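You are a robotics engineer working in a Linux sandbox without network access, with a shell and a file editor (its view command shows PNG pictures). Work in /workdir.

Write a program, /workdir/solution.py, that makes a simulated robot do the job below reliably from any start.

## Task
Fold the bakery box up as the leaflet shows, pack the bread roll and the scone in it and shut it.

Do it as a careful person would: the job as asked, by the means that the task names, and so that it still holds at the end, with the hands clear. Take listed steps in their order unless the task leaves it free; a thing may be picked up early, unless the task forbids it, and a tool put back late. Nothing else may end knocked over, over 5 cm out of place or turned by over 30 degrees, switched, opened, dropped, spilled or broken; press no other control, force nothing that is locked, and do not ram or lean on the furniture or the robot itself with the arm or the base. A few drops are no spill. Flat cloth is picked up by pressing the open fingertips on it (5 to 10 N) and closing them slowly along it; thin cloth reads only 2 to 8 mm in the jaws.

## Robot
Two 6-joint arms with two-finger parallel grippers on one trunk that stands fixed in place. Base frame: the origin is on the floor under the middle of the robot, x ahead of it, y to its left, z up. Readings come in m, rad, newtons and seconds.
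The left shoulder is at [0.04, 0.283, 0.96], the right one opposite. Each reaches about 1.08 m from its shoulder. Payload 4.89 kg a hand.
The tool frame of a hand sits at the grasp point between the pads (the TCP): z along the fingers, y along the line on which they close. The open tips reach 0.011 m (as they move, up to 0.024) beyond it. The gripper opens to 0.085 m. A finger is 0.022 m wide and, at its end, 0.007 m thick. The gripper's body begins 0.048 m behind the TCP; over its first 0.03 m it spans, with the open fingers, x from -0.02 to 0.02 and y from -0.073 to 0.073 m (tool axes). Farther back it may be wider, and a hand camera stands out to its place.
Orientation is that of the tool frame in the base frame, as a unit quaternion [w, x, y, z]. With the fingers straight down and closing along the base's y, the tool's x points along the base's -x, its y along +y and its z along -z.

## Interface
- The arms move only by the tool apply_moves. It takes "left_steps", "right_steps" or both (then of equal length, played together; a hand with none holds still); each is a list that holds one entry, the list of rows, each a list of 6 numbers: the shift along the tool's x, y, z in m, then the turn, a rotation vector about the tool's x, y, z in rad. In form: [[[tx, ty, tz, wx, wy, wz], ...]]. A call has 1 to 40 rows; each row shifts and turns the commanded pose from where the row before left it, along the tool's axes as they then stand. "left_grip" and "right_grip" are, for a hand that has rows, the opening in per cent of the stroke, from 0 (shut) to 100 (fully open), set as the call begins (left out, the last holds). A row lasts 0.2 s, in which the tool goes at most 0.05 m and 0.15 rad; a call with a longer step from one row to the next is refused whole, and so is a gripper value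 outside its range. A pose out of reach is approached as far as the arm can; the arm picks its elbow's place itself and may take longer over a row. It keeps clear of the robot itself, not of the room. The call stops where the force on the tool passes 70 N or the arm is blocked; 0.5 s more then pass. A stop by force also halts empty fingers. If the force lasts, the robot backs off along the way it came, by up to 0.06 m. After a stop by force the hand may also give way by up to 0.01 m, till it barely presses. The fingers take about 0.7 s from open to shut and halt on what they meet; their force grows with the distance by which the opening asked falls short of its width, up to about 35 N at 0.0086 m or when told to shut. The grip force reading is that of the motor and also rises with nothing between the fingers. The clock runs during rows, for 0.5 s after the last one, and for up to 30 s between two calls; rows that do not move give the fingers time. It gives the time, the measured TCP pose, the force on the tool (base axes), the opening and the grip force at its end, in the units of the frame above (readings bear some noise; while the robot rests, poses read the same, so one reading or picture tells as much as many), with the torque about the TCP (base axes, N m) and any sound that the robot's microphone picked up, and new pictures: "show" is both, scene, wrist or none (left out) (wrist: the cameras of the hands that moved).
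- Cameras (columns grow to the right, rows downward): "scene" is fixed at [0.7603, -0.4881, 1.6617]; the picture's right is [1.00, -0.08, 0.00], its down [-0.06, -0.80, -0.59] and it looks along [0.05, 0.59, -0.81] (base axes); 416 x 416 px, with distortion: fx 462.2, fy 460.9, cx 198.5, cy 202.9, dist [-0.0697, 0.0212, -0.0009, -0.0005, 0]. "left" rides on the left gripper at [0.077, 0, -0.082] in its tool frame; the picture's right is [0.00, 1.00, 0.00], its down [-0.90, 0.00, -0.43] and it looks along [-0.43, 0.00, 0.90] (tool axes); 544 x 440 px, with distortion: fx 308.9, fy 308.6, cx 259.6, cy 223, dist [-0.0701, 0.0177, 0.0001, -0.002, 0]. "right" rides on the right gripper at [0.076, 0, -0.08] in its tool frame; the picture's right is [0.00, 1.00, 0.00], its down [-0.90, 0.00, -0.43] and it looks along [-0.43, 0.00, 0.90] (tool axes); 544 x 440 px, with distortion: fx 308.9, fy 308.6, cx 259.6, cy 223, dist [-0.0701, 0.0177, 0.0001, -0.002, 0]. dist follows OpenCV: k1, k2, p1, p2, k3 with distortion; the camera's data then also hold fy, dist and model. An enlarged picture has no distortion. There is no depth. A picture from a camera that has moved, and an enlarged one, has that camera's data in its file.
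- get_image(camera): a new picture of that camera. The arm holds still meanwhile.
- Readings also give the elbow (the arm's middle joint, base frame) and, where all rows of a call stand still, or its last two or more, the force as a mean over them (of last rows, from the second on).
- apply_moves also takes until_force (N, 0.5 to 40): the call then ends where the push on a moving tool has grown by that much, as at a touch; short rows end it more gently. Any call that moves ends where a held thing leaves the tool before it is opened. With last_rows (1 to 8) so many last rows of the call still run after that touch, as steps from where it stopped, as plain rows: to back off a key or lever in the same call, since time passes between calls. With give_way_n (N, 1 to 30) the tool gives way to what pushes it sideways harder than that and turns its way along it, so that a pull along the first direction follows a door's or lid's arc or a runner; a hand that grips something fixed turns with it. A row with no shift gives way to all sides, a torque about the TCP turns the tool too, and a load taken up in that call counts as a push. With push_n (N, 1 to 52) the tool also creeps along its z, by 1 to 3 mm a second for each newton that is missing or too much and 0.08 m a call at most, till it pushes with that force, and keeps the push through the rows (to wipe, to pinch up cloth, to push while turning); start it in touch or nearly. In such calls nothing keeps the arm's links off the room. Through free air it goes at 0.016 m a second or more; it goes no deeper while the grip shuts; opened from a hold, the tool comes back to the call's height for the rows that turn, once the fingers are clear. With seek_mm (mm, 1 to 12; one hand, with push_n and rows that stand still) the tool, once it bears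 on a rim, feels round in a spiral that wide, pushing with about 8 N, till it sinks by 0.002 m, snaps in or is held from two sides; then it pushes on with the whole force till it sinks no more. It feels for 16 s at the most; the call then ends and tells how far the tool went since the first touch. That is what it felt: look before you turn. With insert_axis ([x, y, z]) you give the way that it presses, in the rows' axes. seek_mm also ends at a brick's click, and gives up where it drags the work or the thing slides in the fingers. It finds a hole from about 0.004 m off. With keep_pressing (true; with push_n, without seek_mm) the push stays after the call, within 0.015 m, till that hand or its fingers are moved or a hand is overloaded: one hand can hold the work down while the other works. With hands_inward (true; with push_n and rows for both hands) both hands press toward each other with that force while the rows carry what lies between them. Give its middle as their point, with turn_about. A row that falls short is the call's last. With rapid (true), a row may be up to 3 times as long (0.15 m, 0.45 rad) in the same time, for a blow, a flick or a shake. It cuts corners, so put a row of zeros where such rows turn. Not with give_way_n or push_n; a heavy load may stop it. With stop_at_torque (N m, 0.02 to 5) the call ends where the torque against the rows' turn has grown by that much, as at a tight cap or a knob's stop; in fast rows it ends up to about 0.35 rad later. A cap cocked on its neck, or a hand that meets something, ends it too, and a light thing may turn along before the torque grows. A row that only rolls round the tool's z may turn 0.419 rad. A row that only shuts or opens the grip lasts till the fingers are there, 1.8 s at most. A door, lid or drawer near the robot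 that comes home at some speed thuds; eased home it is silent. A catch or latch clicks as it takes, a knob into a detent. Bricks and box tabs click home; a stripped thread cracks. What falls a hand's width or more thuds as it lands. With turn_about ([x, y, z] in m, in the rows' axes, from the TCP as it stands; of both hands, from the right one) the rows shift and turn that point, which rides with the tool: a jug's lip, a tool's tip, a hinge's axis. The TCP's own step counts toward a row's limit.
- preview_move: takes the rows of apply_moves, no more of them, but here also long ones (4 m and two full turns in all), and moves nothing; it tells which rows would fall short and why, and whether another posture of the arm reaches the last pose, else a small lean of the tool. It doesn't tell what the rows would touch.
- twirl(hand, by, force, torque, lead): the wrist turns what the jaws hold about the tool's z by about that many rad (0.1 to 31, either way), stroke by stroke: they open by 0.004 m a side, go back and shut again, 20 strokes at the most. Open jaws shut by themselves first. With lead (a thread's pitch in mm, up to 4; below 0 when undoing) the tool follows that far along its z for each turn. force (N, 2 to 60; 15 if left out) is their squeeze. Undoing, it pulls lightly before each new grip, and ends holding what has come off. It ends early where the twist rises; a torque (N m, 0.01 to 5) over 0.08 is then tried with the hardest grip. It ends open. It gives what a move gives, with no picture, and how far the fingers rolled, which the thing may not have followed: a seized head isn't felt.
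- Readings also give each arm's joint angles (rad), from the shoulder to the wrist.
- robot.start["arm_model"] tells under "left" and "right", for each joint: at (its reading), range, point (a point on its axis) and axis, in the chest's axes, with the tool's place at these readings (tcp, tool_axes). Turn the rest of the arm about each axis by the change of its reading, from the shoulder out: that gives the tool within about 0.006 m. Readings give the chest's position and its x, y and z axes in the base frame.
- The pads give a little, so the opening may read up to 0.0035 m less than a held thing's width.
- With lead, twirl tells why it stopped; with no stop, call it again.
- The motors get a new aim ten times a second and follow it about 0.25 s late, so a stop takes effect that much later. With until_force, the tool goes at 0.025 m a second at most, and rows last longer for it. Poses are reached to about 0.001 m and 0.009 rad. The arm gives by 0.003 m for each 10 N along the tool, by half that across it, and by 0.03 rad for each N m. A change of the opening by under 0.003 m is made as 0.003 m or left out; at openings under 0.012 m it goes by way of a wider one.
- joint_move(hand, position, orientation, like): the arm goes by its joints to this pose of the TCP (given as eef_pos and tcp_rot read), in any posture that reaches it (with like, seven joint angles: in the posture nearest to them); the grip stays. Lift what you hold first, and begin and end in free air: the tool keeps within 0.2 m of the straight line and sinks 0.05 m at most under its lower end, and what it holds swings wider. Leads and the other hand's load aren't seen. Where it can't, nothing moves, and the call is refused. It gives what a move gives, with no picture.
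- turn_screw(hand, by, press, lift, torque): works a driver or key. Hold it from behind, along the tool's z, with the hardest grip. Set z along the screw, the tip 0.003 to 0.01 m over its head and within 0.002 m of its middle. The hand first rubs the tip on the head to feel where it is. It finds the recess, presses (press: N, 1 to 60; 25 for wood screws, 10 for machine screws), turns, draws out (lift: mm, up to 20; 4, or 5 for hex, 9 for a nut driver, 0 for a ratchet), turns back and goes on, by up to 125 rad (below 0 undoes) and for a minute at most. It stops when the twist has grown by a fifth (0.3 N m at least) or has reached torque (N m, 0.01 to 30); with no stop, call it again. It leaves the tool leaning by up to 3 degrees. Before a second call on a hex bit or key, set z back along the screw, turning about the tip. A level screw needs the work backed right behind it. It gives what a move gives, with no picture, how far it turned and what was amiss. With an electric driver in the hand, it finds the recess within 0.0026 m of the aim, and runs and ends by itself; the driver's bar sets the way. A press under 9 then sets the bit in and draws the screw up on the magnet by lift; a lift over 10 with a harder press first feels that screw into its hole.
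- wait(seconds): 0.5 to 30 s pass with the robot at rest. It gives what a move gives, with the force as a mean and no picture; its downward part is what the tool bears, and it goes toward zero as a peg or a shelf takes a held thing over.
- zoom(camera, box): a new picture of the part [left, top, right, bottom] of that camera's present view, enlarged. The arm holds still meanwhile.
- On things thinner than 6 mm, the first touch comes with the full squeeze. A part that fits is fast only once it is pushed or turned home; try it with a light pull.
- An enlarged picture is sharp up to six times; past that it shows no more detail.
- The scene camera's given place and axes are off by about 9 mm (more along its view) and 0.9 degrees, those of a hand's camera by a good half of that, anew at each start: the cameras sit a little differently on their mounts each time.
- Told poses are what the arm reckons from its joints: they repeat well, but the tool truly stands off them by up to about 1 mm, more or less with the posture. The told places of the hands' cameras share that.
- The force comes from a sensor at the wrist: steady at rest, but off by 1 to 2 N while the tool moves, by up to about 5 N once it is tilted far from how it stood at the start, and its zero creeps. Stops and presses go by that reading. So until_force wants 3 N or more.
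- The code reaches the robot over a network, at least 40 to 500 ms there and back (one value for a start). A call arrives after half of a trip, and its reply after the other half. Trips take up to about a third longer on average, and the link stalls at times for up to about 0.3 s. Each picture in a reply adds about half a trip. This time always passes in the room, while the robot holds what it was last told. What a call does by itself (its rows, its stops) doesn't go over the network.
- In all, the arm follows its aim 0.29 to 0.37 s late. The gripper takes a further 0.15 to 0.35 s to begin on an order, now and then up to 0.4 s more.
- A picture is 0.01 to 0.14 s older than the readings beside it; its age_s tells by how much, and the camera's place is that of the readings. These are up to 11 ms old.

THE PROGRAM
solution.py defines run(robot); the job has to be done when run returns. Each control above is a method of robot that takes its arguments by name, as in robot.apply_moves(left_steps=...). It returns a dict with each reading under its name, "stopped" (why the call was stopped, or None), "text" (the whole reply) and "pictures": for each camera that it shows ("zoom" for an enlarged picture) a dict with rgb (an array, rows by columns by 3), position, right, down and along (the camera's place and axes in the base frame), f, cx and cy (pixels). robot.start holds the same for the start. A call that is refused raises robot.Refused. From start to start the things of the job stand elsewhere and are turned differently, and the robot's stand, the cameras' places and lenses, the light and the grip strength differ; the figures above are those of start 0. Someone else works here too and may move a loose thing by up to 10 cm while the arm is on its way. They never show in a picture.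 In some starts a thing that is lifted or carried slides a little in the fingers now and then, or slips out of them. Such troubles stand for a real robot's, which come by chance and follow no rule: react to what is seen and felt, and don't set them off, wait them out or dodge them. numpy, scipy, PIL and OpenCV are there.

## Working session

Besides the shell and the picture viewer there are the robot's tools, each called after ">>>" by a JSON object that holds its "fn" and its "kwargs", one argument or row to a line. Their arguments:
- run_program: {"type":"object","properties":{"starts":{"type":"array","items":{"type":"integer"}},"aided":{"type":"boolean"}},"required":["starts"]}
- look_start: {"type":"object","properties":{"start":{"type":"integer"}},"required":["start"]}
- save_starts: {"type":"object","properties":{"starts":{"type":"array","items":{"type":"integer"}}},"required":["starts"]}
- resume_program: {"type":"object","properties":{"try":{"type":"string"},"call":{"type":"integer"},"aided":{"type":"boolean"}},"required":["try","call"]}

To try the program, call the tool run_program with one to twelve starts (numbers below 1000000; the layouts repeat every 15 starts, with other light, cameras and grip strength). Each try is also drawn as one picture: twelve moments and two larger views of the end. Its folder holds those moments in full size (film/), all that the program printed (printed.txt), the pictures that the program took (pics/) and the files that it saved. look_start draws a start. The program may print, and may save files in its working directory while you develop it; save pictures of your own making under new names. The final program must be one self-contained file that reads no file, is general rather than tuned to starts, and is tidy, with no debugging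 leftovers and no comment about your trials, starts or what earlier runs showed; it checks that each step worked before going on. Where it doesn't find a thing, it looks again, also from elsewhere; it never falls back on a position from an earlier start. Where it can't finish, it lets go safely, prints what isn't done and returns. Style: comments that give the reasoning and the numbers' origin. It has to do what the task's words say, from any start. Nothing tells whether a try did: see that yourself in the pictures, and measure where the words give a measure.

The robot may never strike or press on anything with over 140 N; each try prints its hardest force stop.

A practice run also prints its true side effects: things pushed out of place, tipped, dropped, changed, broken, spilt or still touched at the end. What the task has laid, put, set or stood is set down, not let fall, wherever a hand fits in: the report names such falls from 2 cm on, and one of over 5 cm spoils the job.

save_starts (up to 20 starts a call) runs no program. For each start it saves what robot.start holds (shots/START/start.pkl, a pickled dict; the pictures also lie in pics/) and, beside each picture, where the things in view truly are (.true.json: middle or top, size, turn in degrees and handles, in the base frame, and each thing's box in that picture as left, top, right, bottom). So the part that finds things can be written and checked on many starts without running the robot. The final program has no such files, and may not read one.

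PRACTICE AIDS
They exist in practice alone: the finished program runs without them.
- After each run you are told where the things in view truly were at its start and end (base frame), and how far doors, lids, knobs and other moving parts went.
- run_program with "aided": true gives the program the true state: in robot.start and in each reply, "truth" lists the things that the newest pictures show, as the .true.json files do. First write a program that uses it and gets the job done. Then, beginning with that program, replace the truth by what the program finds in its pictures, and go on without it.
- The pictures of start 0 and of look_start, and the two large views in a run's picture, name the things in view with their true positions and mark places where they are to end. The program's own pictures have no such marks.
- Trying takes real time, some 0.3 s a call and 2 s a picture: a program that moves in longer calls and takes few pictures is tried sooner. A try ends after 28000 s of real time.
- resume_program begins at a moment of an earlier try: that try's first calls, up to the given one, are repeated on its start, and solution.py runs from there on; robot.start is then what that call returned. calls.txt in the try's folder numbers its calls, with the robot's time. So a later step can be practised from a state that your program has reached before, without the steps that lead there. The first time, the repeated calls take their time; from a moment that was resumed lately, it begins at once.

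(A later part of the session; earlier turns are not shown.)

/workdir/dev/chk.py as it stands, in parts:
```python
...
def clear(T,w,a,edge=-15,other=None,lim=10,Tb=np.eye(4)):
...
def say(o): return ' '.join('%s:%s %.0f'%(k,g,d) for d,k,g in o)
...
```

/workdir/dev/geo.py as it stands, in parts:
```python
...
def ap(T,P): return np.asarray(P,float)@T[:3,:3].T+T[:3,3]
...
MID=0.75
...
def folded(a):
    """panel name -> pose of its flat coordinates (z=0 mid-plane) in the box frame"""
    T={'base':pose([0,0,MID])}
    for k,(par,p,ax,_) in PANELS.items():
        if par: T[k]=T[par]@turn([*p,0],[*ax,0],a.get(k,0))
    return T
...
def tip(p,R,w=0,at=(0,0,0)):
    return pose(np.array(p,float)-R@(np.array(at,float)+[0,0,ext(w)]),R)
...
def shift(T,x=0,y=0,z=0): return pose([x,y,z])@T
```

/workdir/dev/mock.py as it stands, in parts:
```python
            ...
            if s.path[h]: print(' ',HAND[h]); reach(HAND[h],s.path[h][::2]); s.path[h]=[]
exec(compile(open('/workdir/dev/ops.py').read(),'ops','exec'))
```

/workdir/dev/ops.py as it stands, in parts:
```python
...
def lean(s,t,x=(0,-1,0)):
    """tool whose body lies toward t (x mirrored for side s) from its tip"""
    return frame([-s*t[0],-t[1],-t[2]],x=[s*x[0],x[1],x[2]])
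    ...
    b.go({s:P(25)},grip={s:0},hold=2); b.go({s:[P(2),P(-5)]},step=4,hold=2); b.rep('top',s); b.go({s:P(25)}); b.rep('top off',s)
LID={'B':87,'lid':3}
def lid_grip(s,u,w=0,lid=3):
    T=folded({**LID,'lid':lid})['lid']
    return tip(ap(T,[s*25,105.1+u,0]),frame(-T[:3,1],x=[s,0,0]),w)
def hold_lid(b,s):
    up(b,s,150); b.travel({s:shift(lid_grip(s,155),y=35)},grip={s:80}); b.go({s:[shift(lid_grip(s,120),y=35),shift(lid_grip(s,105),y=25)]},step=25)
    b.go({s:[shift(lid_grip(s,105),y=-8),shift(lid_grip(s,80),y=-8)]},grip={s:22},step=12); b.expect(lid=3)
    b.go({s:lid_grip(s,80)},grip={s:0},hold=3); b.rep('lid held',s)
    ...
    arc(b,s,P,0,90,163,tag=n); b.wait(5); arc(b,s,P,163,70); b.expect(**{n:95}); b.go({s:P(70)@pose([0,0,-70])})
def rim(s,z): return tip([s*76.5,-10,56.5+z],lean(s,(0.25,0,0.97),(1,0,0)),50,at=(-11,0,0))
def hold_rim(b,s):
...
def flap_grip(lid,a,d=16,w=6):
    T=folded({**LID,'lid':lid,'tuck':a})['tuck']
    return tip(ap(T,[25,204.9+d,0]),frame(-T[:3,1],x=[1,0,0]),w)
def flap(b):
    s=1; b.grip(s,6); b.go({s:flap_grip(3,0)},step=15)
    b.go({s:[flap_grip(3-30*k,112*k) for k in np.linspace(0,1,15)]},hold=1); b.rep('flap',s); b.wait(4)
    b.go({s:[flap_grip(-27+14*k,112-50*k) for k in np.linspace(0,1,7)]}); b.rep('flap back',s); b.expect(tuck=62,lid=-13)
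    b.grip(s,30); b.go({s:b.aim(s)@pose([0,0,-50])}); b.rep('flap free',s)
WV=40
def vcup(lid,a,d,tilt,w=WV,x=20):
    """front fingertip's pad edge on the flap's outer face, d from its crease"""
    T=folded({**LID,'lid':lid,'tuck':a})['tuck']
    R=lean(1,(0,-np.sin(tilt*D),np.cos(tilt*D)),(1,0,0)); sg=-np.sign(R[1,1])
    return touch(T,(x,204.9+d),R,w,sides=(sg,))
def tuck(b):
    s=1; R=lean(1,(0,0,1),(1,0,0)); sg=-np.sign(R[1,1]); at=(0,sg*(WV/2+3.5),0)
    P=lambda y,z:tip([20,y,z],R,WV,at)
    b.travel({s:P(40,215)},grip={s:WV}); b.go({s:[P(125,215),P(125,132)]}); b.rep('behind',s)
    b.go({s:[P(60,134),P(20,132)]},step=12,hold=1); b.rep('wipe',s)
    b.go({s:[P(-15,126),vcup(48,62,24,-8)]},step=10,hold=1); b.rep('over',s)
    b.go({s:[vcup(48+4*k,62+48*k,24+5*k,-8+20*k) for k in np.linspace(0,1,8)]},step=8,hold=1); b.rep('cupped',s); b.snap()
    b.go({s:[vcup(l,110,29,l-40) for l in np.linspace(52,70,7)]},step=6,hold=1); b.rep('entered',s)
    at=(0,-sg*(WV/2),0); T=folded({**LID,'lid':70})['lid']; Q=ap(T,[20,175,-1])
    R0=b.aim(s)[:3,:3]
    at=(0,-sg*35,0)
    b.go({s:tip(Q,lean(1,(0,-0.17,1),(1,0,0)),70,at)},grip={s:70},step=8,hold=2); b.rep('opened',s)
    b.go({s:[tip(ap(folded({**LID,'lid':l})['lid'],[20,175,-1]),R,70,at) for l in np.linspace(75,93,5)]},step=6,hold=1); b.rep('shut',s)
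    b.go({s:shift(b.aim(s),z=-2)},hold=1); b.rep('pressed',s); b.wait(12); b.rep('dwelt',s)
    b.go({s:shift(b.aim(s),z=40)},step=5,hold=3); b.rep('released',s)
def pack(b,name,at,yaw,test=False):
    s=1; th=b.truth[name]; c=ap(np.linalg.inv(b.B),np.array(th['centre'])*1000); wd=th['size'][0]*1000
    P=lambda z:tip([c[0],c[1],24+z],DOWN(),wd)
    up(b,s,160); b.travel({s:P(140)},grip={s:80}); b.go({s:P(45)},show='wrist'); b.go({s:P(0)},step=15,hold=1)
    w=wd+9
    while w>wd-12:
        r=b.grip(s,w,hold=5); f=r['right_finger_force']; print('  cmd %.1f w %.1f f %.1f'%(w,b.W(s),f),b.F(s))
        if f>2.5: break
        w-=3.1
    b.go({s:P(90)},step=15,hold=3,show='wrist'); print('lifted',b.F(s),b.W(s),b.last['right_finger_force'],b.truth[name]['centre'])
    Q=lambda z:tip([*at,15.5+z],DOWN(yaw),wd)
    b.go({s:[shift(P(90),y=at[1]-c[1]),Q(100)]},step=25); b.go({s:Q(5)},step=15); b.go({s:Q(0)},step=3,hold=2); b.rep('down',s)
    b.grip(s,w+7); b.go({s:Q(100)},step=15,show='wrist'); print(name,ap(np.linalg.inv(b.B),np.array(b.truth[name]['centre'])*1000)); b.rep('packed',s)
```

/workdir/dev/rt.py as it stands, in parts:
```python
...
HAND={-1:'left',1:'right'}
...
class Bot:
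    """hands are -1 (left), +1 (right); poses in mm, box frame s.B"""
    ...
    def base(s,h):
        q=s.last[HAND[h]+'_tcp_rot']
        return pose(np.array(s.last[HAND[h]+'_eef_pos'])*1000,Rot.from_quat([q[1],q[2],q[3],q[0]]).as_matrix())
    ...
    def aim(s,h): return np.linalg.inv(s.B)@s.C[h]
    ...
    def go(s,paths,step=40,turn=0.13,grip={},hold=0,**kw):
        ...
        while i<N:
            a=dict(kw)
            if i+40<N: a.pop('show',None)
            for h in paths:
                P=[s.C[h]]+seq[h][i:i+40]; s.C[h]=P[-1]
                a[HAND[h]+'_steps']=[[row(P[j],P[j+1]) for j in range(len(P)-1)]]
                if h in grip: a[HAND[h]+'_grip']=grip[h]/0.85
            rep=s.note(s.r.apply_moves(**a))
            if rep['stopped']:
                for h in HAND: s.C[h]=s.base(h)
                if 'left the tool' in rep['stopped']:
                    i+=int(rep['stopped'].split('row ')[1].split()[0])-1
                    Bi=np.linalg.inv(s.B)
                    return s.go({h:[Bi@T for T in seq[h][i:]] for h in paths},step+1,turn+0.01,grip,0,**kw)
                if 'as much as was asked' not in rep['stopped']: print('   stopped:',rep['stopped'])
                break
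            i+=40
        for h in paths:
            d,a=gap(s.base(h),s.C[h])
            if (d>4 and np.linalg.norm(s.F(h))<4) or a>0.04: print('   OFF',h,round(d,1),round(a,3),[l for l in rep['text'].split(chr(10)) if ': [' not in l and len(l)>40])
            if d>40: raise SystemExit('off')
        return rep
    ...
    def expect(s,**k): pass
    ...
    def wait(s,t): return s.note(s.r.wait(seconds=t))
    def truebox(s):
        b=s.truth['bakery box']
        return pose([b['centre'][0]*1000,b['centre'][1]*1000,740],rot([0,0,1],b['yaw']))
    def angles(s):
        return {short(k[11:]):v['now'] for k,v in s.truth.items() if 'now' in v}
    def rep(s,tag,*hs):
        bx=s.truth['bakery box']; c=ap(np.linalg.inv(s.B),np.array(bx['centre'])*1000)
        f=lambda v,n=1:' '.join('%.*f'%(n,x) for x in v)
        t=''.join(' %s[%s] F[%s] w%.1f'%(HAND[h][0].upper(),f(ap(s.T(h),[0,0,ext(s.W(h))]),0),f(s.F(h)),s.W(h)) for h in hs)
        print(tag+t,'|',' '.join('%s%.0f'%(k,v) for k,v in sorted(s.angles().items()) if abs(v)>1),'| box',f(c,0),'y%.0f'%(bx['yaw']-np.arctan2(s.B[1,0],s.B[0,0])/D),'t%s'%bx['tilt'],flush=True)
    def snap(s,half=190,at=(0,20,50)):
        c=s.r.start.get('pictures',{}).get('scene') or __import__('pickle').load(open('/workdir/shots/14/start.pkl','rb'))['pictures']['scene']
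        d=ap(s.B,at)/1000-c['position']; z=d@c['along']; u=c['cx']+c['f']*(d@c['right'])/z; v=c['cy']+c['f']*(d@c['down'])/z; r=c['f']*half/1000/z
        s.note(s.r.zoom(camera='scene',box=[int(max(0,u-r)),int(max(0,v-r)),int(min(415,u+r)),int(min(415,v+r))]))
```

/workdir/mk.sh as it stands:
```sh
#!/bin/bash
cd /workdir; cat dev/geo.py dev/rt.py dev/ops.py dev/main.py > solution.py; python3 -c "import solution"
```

View /tmp/m.png

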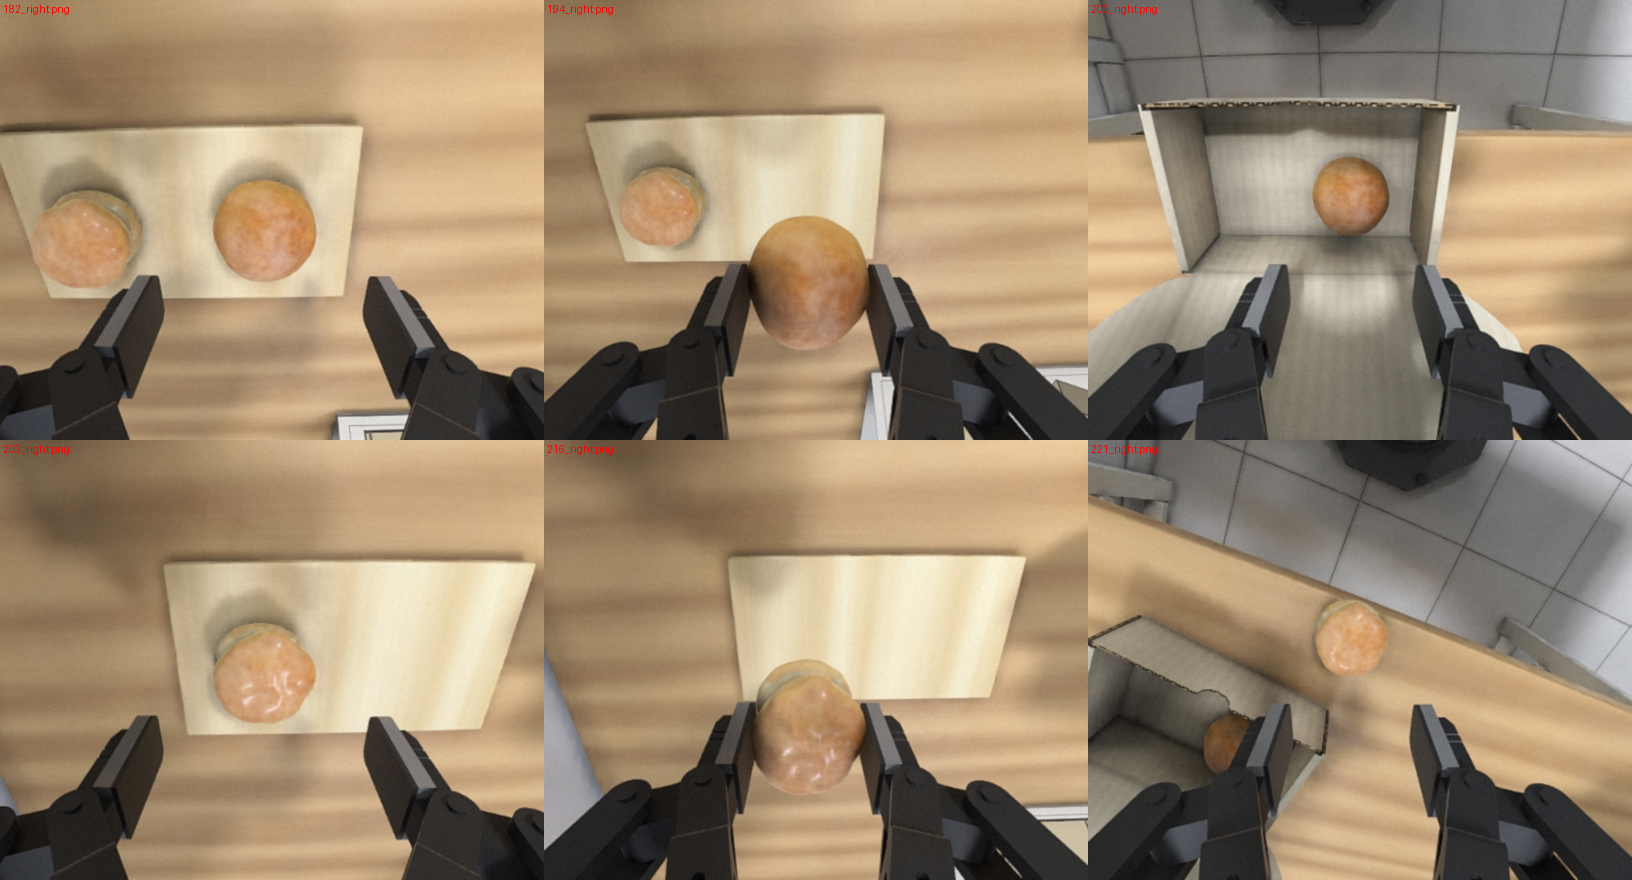

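View /workdir/runs/030_start14/film.png

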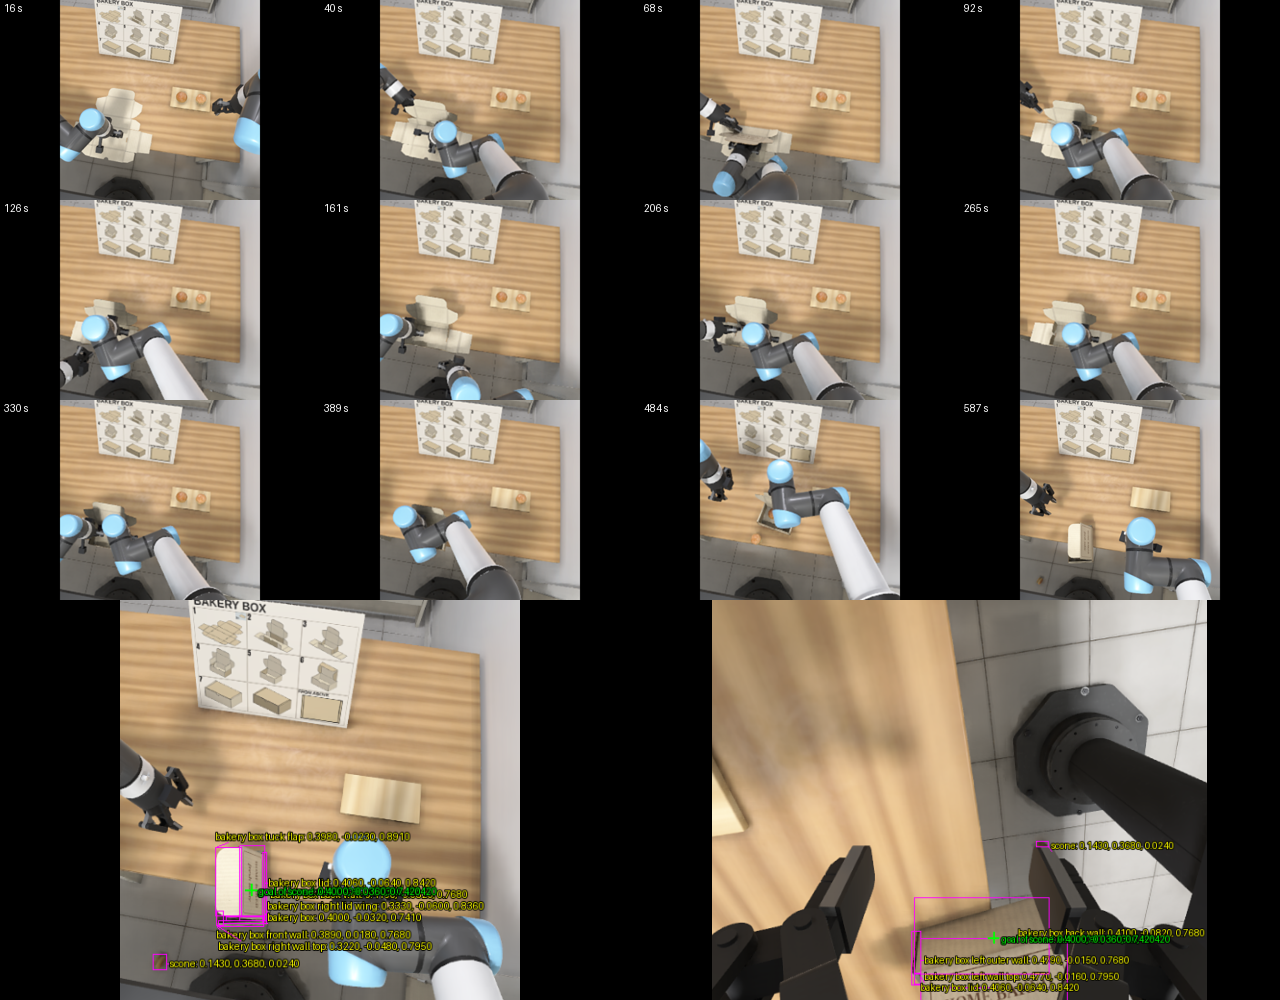

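```bash
cd /workdir
python3 - <<'E'
p='/workdir/dev/rt.py'; s=open(p).read()
s=s.replace("""            if rep['stopped']:
                for h in HAND: s.C[h]=s.base(h)
                if 'left the tool' in rep['stopped']:
                    i+=int(rep['stopped'].split('row ')[1].split()[0])-1
                    Bi=np.linalg.inv(s.B)
                    return s.go({h:[Bi@T for T in seq[h][i:]] for h in paths},step+1,turn+0.01,grip,0,**kw)""",
"""            if rep['stopped']:
                idle={h:s.aim(h) for h in HAND if h not in paths}
                for h in HAND: s.C[h]=s.base(h)
                if 'left the tool' in rep['stopped']:
                    print('   (left the tool)')
                    i+=int(rep['stopped'].split('row ')[1].split()[0])-1
                    Bi=np.linalg.inv(s.B)
                    return s.go({**idle,**{h:[Bi@T for T in seq[h][i:]] for h in paths}},step+1,turn+0.01,grip,0,**kw)""")
s=s.replace("""' '.join('%s%.0f'%(k,v) for k,v in sorted(s.angles().items()) if abs(v)>1)""","""' '.join('%s%.0f'%(k,v) for k,v in sorted(s.angles().items()) if abs(v)>1.6 and not (k[1:] in ('be','fe','ow','iw','wt') and abs(v-90)<2))""")
open(p,'w').write(s)
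p='/workdir/dev/ops.py'; s=open(p).read()
s=s.replace("b.rep('behind',s)","b.rep('behind',s,-1)").replace("b.rep('wipe',s)","b.rep('wipe',s,-1)").replace("b.rep('cupped',s); b.snap()","b.rep('cupped',s,-1)")
open(p,'w').write(s)
E
cat > dev/main.py <<'E'
def run(robot):
    b=Bot(robot); b.rep('start',-1); b.C[-1]=b.base(-1); b.go({-1:rim(-1,10)}); b.B=b.truebox(); b.go({-1:rim(-1,4)}); b.go({-1:rim(-1,-7)},step=4,hold=1)
    tuck(b)
    b.go({-1:rim(-1,40)},step=10); b.go({1:shift(b.aim(1),100,-30,60),-1:shift(b.aim(-1),-100,-30,40)}); b.wait(10); b.rep('end'); b.snap()
E
cp runs/030_start14/flap.pkl dev/state.pkl; ./mk.sh
```

```text
(no output)
```

>>> {"fn": "resume_program", "kwargs": {
  "try": "030_start14",
  "call": 220,
  "aided": true
}}

```text
start 14: the program ran to its end; ended at 592 s after 19 calls; force stops 0; side effects: baked scone broken; picture: runs/031_start14/film.png
truly, at the start (base frame, m): bakery box middle [0.537, 0.013, 0.741], turned -83.0 degrees; bread roll middle [0.679, -0.282, 0.768], turned -90.0 degrees; bakery box inside top [0.541, 0.014, 0.742], turned -83.0 degrees; scone middle [0.679, -0.378, 0.768], turned -90.0 degrees; bakery box left wall top middle [0.521, 0.149, 0.741], turned to -0.0 degrees (shut 90.0, open 0.0); bakery box left outer wall middle [0.524, 0.12, 0.741], turned to -0.0 degrees (shut 90.0, open 0.0); bakery box left inner wall middle [0.517, 0.178, 0.741], turned to -0.0 degrees (shut 90.0, open 0.0); bakery box left back ear middle [0.601, 0.122, 0.741], turned to 0.0 degrees (shut 90.0, open 0.0); bakery box left front ear middle [0.45, 0.104, 0.741], turned to -0.0 degrees (shut 90.0, open 0.0); bakery box back wall middle [0.615, 0.022, 0.741], turned to -0.0 degrees (shut 90.0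, open 0.0); bakery box left lid wing middle [0.681, 0.124, 0.741], turned to 0.0 degrees (shut 90.0, open 0.0); bakery box front wall middle [0.46, 0.004, 0.741], turned to 0.0 degrees (shut 90.0, open 0.0); bakery box lid middle [0.691, 0.032, 0.741], turned to -0.0 degrees (shut 90.0, open 0.0); bakery box right back ear middle [0.625, -0.078, 0.741], turned to 0.0 degrees (shut 90.0, open 0.0); bakery box right outer wall middle [0.55, -0.094, 0.741], turned to -0.0 degrees (shut 90.0, open 0.0); bakery box tuck flap middle [0.764, 0.041, 0.741], turned to -0.0 degrees (shut 90.0, open 0.0)
truly, at the end (base frame, m): bakery box middle [0.494, -0.09, 0.741], turned -129.0 degrees; scone middle [0.419, -0.002, 0.758], turned -64.0 degrees; bakery box right lid wing middle [0.447, -0.143, 0.807], turned to 96.0 degrees (shut 90.0, open 0.0); bakery box right wall top middle [0.444, -0.152, 0.795], turned to 88.6 degrees (shut 90.0, open 0.0); bakery box lid middle [0.5, -0.096, 0.823], turned to 54.9 degrees (shut 90.0, open 0.0); bakery box right outer wall middle [0.443, -0.154, 0.768], turned to 89.5 degrees (shut 90.0, open 0.0); bakery box right inner wall middle [0.446, -0.15, 0.769], turned to 90.6 degrees (shut 90.0, open 0.0); bakery box right back ear middle [0.467, -0.17, 0.766], turned to 89.5 degrees (shut 90.0, open 0.0); bakery box tuck flap middle [0.449, -0.055, 0.851], turned to 32.4 degrees (shut 90.0, open 0.0); bakery box right front ear middle [0.422, -0.134, 0.766], turned to 89.5 degrees (shut 90.0, open 0.0); bakery box left lid wing middle [0.535, -0.032, 0.807], turned to 93.3 degrees (shut 90.0, open 0.0); bakery box left wall top middle [0.543, -0.029, 0.795], turned to 90.6 degrees (shut 90.0, open 0.0); bakery box left front ear middle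 [0.521, -0.011, 0.766], turned to 89.5 degrees (shut 90.0, open 0.0); bakery box left outer wall middle [0.544, -0.027, 0.768], turned to 89.5 degrees (shut 90.0, open 0.0); bakery box back wall middle [0.533, -0.122, 0.768], turned to 91.3 degrees (shut 90.0, open 0.0); bakery box left inner wall middle [0.541, -0.031, 0.769], turned to 88.6 degrees (shut 90.0, open 0.0)
truly, parts that move: bakery box left wall top turns from 90 (shut) to 0 (open) degrees: -0 at the start, -0 to 90.6 on the way, 90.6 at the end; bakery box left outer wall turns from 90 (shut) to 0 (open) degrees: -0 at the start, -0 to 90.5 on the way, 89.5 at the end; bakery box left inner wall turns from 90 (shut) to 0 (open) degrees: -0 at the start, -0 to 97.4 on the way, 88.6 at the end; bakery box left back ear turns from 90 (shut) to 0 (open) degrees: 0 at the start, 0 to 90 on the way, 89.5 at the end; bakery box left front ear turns from 90 (shut) to 0 (open) degrees: -0 at the start, -0 to 90.1 on the way, 89.5 at the end; bakery box back wall turns from 90 (shut) to 0 (open) degrees: -0 at the start, -0 to 91.4 on the way, 91.3 at the end; bakery box left lid wing turns from 90 (shut) to 0 (open) degrees: 0 at the start, 0 to 158.6 on the way, 93.3 at the end; bakery box front wall turns from 90 (shut) to 0 (open) degrees: 0 at the start, 0 to 91.4 on the way, 90.8 at the end
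start L[-86 -9 53] F[-1.9 -0.1 3.5] w49.2 | B90 F90 lid-9 llw93 rlw96 tuck60 | box 2 5 1 y1 t0
behind R[20 149 132] F[-0.4 -0.2 -0.2] w40.0 L[-87 -9 53] F[-0.2 -2.2 18.9] w51.2 | B90 F90 lid-9 llw93 rlw96 tuck60 | box 0 0 1 y0 t0
wipe R[21 45 132] F[2.9 3.9 -0.2] w39.6 L[-87 -10 53] F[-3.1 -5.9 17.5] w52.0 | B91 F90 lid17 llw93 rlw96 tuck14 | box 3 -7 1 y-5 t0
   (left the tool)
over R[21 -16 117] F[0.5 1.2 -0.4] w39.6 | B91 F90 lid37 llw93 rlw96 tuck32 | box 9 -40 1 y-30 t0
cupped R[20 -12 99] F[1.0 -0.1 1.3] w40.0 L[-87 -11 49] F[-0.2 -1.3 7.2] w53.2 | B91 F90 lid50 llw93 rlw96 tuck33 | box 9 -40 1 y-30 t0
entered R[20 -22 77] F[-0.4 0.3 2.2] w39.6 | B91 F90 lid80 llw93 rlw96 tuck33 | box 9 -40 1 y-30 t0
opened R[21 -44 77] F[0.3 0.0 0.1] w70.8 | B91 F90 lid79 llw93 rlw96 tuck33 | box 9 -40 1 y-30 t0
shut R[20 -50 57] F[-0.2 -0.0 4.3] w71.6 | B91 F90 lid87 llw93 rlw96 tuck31 | box 9 -40 1 y-30 t0
pressed R[20 -51 57] F[1.5 -1.5 7.9] w72.5 | B91 F90 lid87 llw93 rlw96 tuck28 | box 9 -40 1 y-30 t0
dwelt R[20 -51 56] F[1.7 -1.3 7.3] w70.3 | B91 F91 lid88 llw93 rlw96 tuck28 | box 9 -40 1 y-30 t0
released R[20 -50 93] F[0.5 -0.3 -0.3] w69.1 | B91 F91 lid66 llw93 rlw96 tuck32 | box 9 -40 1 y-30 t0
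end | B91 F91 lid55 llw93 rlw96 tuck32 | box 9 -40 1 y-30 t0
```

```bash
cd /workdir
python3 - <<'E'
p='/workdir/dev/ops.py'; s=open(p).read()
s=s.replace("tip([s*76.5,-10,56.5+z],lean(s,(0.25,0,0.97),(1,0,0)),50,at=(-11,0,0))","tip([s*76.5,-10,58+z],lean(s,(0.47,0,0.88),(1,0,0)),50,at=(-11,0,0))")
open(p,'w').write(s)
E
cat > /tmp/t2.py <<'E'
import sys; sys.path.insert(0,'/workdir/dev')
from mock import *
st={'F':88,'B':90,**{n+k:90 for n in 'lr' for k in ('fe','be','ow','wt','iw')},'llw':90,'rlw':90}
for l in range(-10,91,20): print(l,say([c for c in clear(rim(-1,0),50,{**st,'lid':l,'tuck':60},-25,None,25) if c[1] in ('lid','tuck','llw')]))
E
python3 /tmp/t2.py; sed -i 's/b.go({-1:rim(-1,10)}); b.B/b.go({-1:shift(b.aim(-1),z=12)}); b.go({-1:rim(-1,10)}); b.B/' dev/main.py; ./mk.sh
```

```text
-10 llw:pad+ 14 lid:mid+ 24
10 llw:pad+ 7 lid:knuck+ 21 tuck:sbox 21
30 llw:pad+ 3 lid:back+ 18
50 llw:pad+ 3 lid:pad+ 12
70 llw:pad+ 3 lid:pad+ 6 tuck:pad- 20
90 llw:pad- 4 lid:pad- 4 tuck:pad- 11
```

>>> {"fn": "resume_program", "kwargs": {
  "try": "030_start14",
  "call": 220,
  "aided": true
}}

```text
start 14: the program ran to its end; ended at 596 s after 21 calls; force stops 0; side effects: baked scone broken; picture: runs/032_start14/film.png
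truly, at the start (base frame, m): bakery box middle [0.537, 0.013, 0.741], turned -83.0 degrees; bread roll middle [0.679, -0.282, 0.768], turned -90.0 degrees; bakery box inside top [0.541, 0.014, 0.742], turned -83.0 degrees; scone middle [0.679, -0.378, 0.768], turned -90.0 degrees; bakery box left wall top middle [0.521, 0.149, 0.741], turned to -0.0 degrees (shut 90.0, open 0.0); bakery box left outer wall middle [0.524, 0.12, 0.741], turned to -0.0 degrees (shut 90.0, open 0.0); bakery box left inner wall middle [0.517, 0.178, 0.741], turned to -0.0 degrees (shut 90.0, open 0.0); bakery box left back ear middle [0.601, 0.122, 0.741], turned to 0.0 degrees (shut 90.0, open 0.0); bakery box left front ear middle [0.45, 0.104, 0.741], turned to -0.0 degrees (shut 90.0, open 0.0); bakery box back wall middle [0.615, 0.022, 0.741], turned to -0.0 degrees (shut 90.0, open 0.0); bakery box left lid wing middle [0.681, 0.124, 0.741], turned to 0.0 degrees (shut 90.0, open 0.0); bakery box front wall middle [0.46, 0.004, 0.741], turned to 0.0 degrees (shut 90.0, open 0.0); bakery box lid middle [0.691, 0.032, 0.741], turned to -0.0 degrees (shut 90.0, open 0.0); bakery box right back ear middle [0.625, -0.078, 0.741], turned to 0.0 degrees (shut 90.0, open 0.0); bakery box right outer wall middle [0.55, -0.094, 0.741], turned to -0.0 degrees (shut 90.0, open 0.0); bakery box tuck flap middle [0.764, 0.041, 0.741], turned to -0.0 degrees (shut 90.0, open 0.0)
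truly, at the end (base frame, m): bakery box middle [0.54, -0.091, 0.741], turned -96.0 degrees; bread roll middle [0.565, -0.063, 0.76], turned -94.0 degrees; scone middle [0.42, -0.002, 0.758], turned -64.0 degrees; bakery box tuck flap middle [0.487, -0.085, 0.861], turned to 0.7 degrees (shut 90.0, open 0.0); bakery box right lid wing middle [0.529, -0.16, 0.806], turned to 96.0 degrees (shut 90.0, open 0.0); bakery box right wall top middle [0.531, -0.169, 0.795], turned to 88.6 degrees (shut 90.0, open 0.0); bakery box left lid wing middle [0.545, -0.019, 0.806], turned to 93.3 degrees (shut 90.0, open 0.0); bakery box left wall top middle [0.549, -0.012, 0.795], turned to 90.6 degrees (shut 90.0, open 0.0); bakery box right front ear middle [0.502, -0.165, 0.767], turned to 89.4 degrees (shut 90.0, open 0.0); bakery box right outer wall middle [0.531, -0.171, 0.768], turned to 89.5 degrees (shut 90.0, open 0.0); bakery box right inner wall middle [0.532, -0.166, 0.769], turned to 90.6 degrees (shut 90.0, open 0.0); bakery box left outer wall middle [0.549, -0.01, 0.768], turned to 89.5 degrees (shut 90.0, open 0.0); bakery box lid middle [0.549, -0.092, 0.822], turned to 57.4 degrees (shut 90.0, open 0.0); bakery box front wall middle [0.489, -0.085, 0.768], turned to 89.5 degrees (shut 90.0, open 0.0); bakery box right back ear middle [0.56, -0.172, 0.766], turned to 89.4 degrees (shut 90.0, open 0.0); bakery box back wall middle [0.591, -0.096, 0.768], turned to 89.9 degrees (shut 90.0, open 0.0)
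truly, parts that move: bakery box left wall top turns from 90 (shut) to 0 (open) degrees: -0 at the start, -0 to 90.6 on the way, 90.6 at the end; bakery box left outer wall turns from 90 (shut) to 0 (open) degrees: -0 at the start, -0 to 90.5 on the way, 89.5 at the end; bakery box left inner wall turns from 90 (shut) to 0 (open) degrees: -0 at the start, -0 to 88.7 on the way, 88.7 at the end; bakery box left back ear turns from 90 (shut) to 0 (open) degrees: 0 at the start, 0 to 90 on the way, 89.4 at the end; bakery box left front ear turns from 90 (shut) to 0 (open) degrees: -0 at the start, -0 to 90.1 on the way, 89.4 at the end; bakery box back wall turns from 90 (shut) to 0 (open) degrees: -0 at the start, -0 to 91.4 on the way, 89.9 at the end; bakery box left lid wing turns from 90 (shut) to 0 (open) degrees: 0 at the start, 0 to 93.3 on the way, 93.3 at the end; bakery box front wall turns from 90 (shut) to 0 (open) degrees: 0 at the start, 0 to 89.5 on the way, 89.5 at the end
start L[-86 -9 53] F[-1.9 -0.1 3.5] w49.2 | B90 F90 lid-9 llw93 rlw96 tuck60 | box 2 5 1 y1 t0
behind R[20 149 132] F[0.4 -0.3 -0.2] w40.0 L[-86 -9 52] F[-0.4 -2.0 17.4] w50.8 | B90 F90 lid-9 llw93 rlw96 tuck60 | box 0 0 1 y0 t0
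wipe R[20 44 131] F[0.9 1.4 -0.6] w39.6 L[-86 -9 52] F[-1.3 -2.1 17.4] w50.8 | B91 F90 lid23 llw93 rlw96 tuck60 | box 1 0 2 y0 t1
over R[20 -16 116] F[0.4 -0.4 0.2] w40.0 | B91 F90 lid44 llw93 rlw96 tuck67 | box 1 0 1 y0 t0
cupped R[20 -13 99] F[1.2 -3.2 2.3] w40.8 L[-86 -9 52] F[-0.1 -1.9 17.4] w50.8 | B91 F90 lid57 llw93 rlw96 tuck115 | box 1 0 1 y0 t0
entered R[20 -22 76] F[-0.7 -0.7 1.7] w40.4 | B91 F90 lid61 llw93 rlw96 tuck113 | box 1 0 1 y0 t0
opened R[20 -42 80] F[-1.5 5.4 3.2] w75.1 | B91 F90 lid58 llw93 rlw96 tuck55 | box 1 -1 1 y-1 t0
   (left the tool)
shut R[21 -52 56] F[5.1 -6.4 3.0] w70.3 | B91 F90 lid92 llw93 rlw96 tuck-17 | box 0 6 1 y2 t0
pressed R[21 -52 56] F[3.4 -6.9 4.4] w71.2 | B91 F90 lid92 llw93 rlw96 tuck-17 | box 0 6 1 y2 t0
dwelt R[20 -52 55] F[3.4 -6.5 4.6] w71.2 | B91 F90 lid92 llw93 rlw96 tuck-17 | box 0 6 1 y2 t0
   (left the tool)
released R[20 -51 93] F[0.1 0.3 -0.7] w70.3 | B91 F90 lid63 llw93 rlw96 | box -0 7 1 y2 t0
end | B91 F90 lid57 llw93 rlw96 | box 2 5 1 y3 t0
```

```bash
cd /workdir; python3 - <<'E'
p='/workdir/dev/ops.py'; s=open(p).read()
s=s.replace("LID={'B':87,'lid':3}","LID={'B':90,'lid':0}").replace("w=0,lid=3):","w=0,lid=0):").replace("flap_grip(3,0)","flap_grip(0,0)").replace("flap_grip(3-30*k","flap_grip(-30*k").replace("flap_grip(-27+14*k","flap_grip(-30+14*k").replace("b.expect(lid=3)","b.expect(lid=0,B=90)")
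s=s.replace("WV=40","WV=30")
i=s.index("    b.go({s:[P(-15,126)"); j=s.index("def pack")
s=s[:i]+'''    b.go({s:[P(-15,126),vcup(46,62,20,-8)]},step=10,hold=1); b.rep('over',s)
    b.go({s:[vcup(46+6*k,62+48*k,20+5*k,-8+25*k) for k in np.linspace(0,1,8)]},step=8,hold=1); b.rep('cupped',s,-1)
    Q=lambda l,t:tip(ap(folded({**LID,'lid':l})['lid'],[20,204.9-25,-MID]),lean(1,(0,-np.sin(t*D),np.cos(t*D)),(1,0,0)),WV,(0,-sg*WV/2,0))
    b.go({s:[Q(l,l-35) for l in np.linspace(53,62,4)]},step=6,hold=1); b.rep('entering',s)
    b.go({s:[Q(l,l-35) for l in np.linspace(64,70,4)]},step=6,hold=1); b.rep('entered',s)
    b.go({s:[Q(72,24),Q(76,12),Q(83,3),Q(90,-2)]},step=6,turn=0.07,hold=1); b.rep('shut',s)
    b.go({s:shift(b.aim(s),z=-3)},hold=1); b.rep('pressed',s); b.wait(12); b.rep('dwelt',s)
    b.go({s:shift(b.aim(s),z=40)},step=5,hold=3); b.rep('released',s)
'''+s[j:]
open(p,'w').write(s)
E
./mk.sh
```

```text
(no output)
```

>>> {"fn": "resume_program", "kwargs": {
  "try": "030_start14",
  "call": 220,
  "aided": true
}}

```text
start 14: the program ran to its end; ended at 593 s after 19 calls; force stops 0; side effects: baked scone broken; picture: runs/033_start14/film.png
truly, at the start (base frame, m): bakery box middle [0.537, 0.013, 0.741], turned -83.0 degrees; bread roll middle [0.679, -0.282, 0.768], turned -90.0 degrees; bakery box inside top [0.541, 0.014, 0.742], turned -83.0 degrees; scone middle [0.679, -0.378, 0.768], turned -90.0 degrees; bakery box left wall top middle [0.521, 0.149, 0.741], turned to -0.0 degrees (shut 90.0, open 0.0); bakery box left outer wall middle [0.524, 0.12, 0.741], turned to -0.0 degrees (shut 90.0, open 0.0); bakery box left inner wall middle [0.517, 0.178, 0.741], turned to -0.0 degrees (shut 90.0, open 0.0); bakery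 box left back ear middle [0.601, 0.122, 0.741], turned to 0.0 degrees (shut 90.0, open 0.0); bakery box left front ear middle [0.45, 0.104, 0.741], turned to -0.0 degrees (shut 90.0, open 0.0); bakery box back wall middle [0.615, 0.022, 0.741], turned to -0.0 degrees (shut 90.0, open 0.0); bakery box left lid wing middle [0.681, 0.124, 0.741], turned to 0.0 degrees (shut 90.0, open 0.0); bakery box front wall middle [0.46, 0.004, 0.741], turned to 0.0 degrees (shut 90.0, open 0.0); bakery box lid middle [0.691, 0.032, 0.741], turned to -0.0 degrees (shut 90.0, open 0.0); bakery box right back ear middle [0.625, -0.078, 0.741], turned to 0.0 degrees (shut 90.0, open 0.0); bakery box right outer wall middle [0.55, -0.094, 0.741], turned to -0.0 degrees (shut 90.0, open 0.0); bakery box tuck flap middle [0.764, 0.041, 0.741], turned to -0.0 degrees (shut 90.0, open 0.0)
truly, at the end (base frame, m): bakery box middle [0.535, -0.089, 0.741], turned -99.0 degrees; bread roll middle [0.561, -0.062, 0.76], turned -97.0 degrees; scone middle [0.42, -0.002, 0.758], turned -64.0 degrees; bakery box right wall top middle [0.523, -0.166, 0.795], turned to 88.6 degrees (shut 90.0, open 0.0); bakery box left wall top middle [0.548, -0.011, 0.795], turned to 90.6 degrees (shut 90.0, open 0.0); bakery box right front ear middle [0.494, -0.162, 0.767], turned to 89.4 degrees (shut 90.0, open 0.0); bakery box right lid wing middle [0.524, -0.158, 0.773], turned to 96.0 degrees (shut 90.0, open 0.0); bakery box right outer wall middle [0.523, -0.169, 0.768], turned to 89.5 degrees (shut 90.0, open 0.0); bakery box right inner wall middle [0.523, -0.164, 0.769], turned to 90.6 degrees (shut 90.0, open 0.0); bakery box left outer wall middle [0.548, -0.009, 0.768], turned to 89.5 degrees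 (shut 90.0, open 0.0); bakery box left inner wall middle [0.547, -0.014, 0.769], turned to 88.7 degrees (shut 90.0, open 0.0); bakery box left lid wing middle [0.546, -0.018, 0.773], turned to 93.3 degrees (shut 90.0, open 0.0); bakery box right back ear middle [0.551, -0.171, 0.766], turned to 89.4 degrees (shut 90.0, open 0.0); bakery box lid middle [0.536, -0.089, 0.793], turned to 91.5 degrees (shut 90.0, open 0.0); bakery box front wall middle [0.485, -0.081, 0.768], turned to 89.5 degrees (shut 90.0, open 0.0); bakery box tuck flap middle [0.487, -0.081, 0.767], turned to 88.0 degrees (shut 90.0, open 0.0)
truly, parts that move: bakery box left wall top turns from 90 (shut) to 0 (open) degrees: -0 at the start, -0 to 90.6 on the way, 90.6 at the end; bakery box left outer wall turns from 90 (shut) to 0 (open) degrees: -0 at the start, -0 to 90.5 on the way, 89.5 at the end; bakery box left inner wall turns from 90 (shut) to 0 (open) degrees: -0 at the start, -0 to 88.7 on the way, 88.7 at the end; bakery box left back ear turns from 90 (shut) to 0 (open) degrees: 0 at the start, 0 to 90 on the way, 89.5 at the end; bakery box left front ear turns from 90 (shut) to 0 (open) degrees: -0 at the start, -0 to 90.1 on the way, 89.4 at the end; bakery box back wall turns from 90 (shut) to 0 (open) degrees: -0 at the start, -0 to 91.4 on the way, 91.4 at the end; bakery box left lid wing turns from 90 (shut) to 0 (open) degrees: 0 at the start, 0 to 93.3 on the way, 93.3 at the end; bakery box front wall turns from 90 (shut) to 0 (open) degrees: 0 at the start, 0 to 89.5 on the way, 89.5 at the end
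start L[-86 -9 53] F[-1.9 -0.1 3.5] w49.2 | B90 F90 lid-9 llw93 rlw96 tuck60 | box 2 5 1 y1 t0
behind R[20 144 132] F[0.2 -0.2 -0.2] w30.0 L[-86 -9 52] F[-0.7 -2.2 17.8] w50.8 | B90 F90 lid-9 llw93 rlw96 tuck60 | box 0 0 1 y0 t0
wipe R[20 39 131] F[0.4 1.2 -0.5] w29.5 L[-86 -9 52] F[-0.9 -2.2 17.7] w50.8 | B91 F90 lid23 llw93 rlw96 tuck60 | box 1 0 2 y0 t0
over R[20 -21 116] F[0.5 0.1 -0.1] w30.0 | B91 F90 lid44 llw93 rlw96 tuck67 | box 1 0 1 y0 t0
cupped R[20 -22 99] F[-0.1 -2.7 2.0] w30.4 L[-86 -9 52] F[0.2 -2.1 17.2] w50.8 | B91 F90 lid56 llw93 rlw96 tuck107 | box 1 0 1 y0 t0
entering R[20 -28 83] F[-0.1 -2.8 2.3] w30.4 | B91 F90 lid68 llw93 rlw96 tuck106 | box 1 0 1 y0 t0
entered R[21 -32 72] F[-0.1 -2.3 1.8] w30.4 | B91 F90 lid76 llw93 rlw96 tuck104 | box 1 0 1 y0 t0
shut R[20 -38 55] F[0.0 -0.2 1.0] w30.0 | B91 F90 lid90 llw93 rlw96 tuck89 | box 1 0 1 y0 t0
pressed R[20 -38 53] F[1.1 -1.3 2.8] w30.0 | B91 F90 lid92 llw93 rlw96 tuck88 | box 1 0 1 y0 t0
dwelt R[20 -38 53] F[1.1 -1.3 2.7] w30.0 | B91 F90 lid92 llw93 rlw96 tuck88 | box 1 0 1 y0 t0
released R[20 -38 92] F[-0.0 -0.1 -0.9] w30.0 | B91 F90 lid92 llw93 rlw96 tuck88 | box 1 0 1 y0 t0
end | B91 F90 lid92 llw93 rlw96 tuck88 | box 1 0 1 y0 t0
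```

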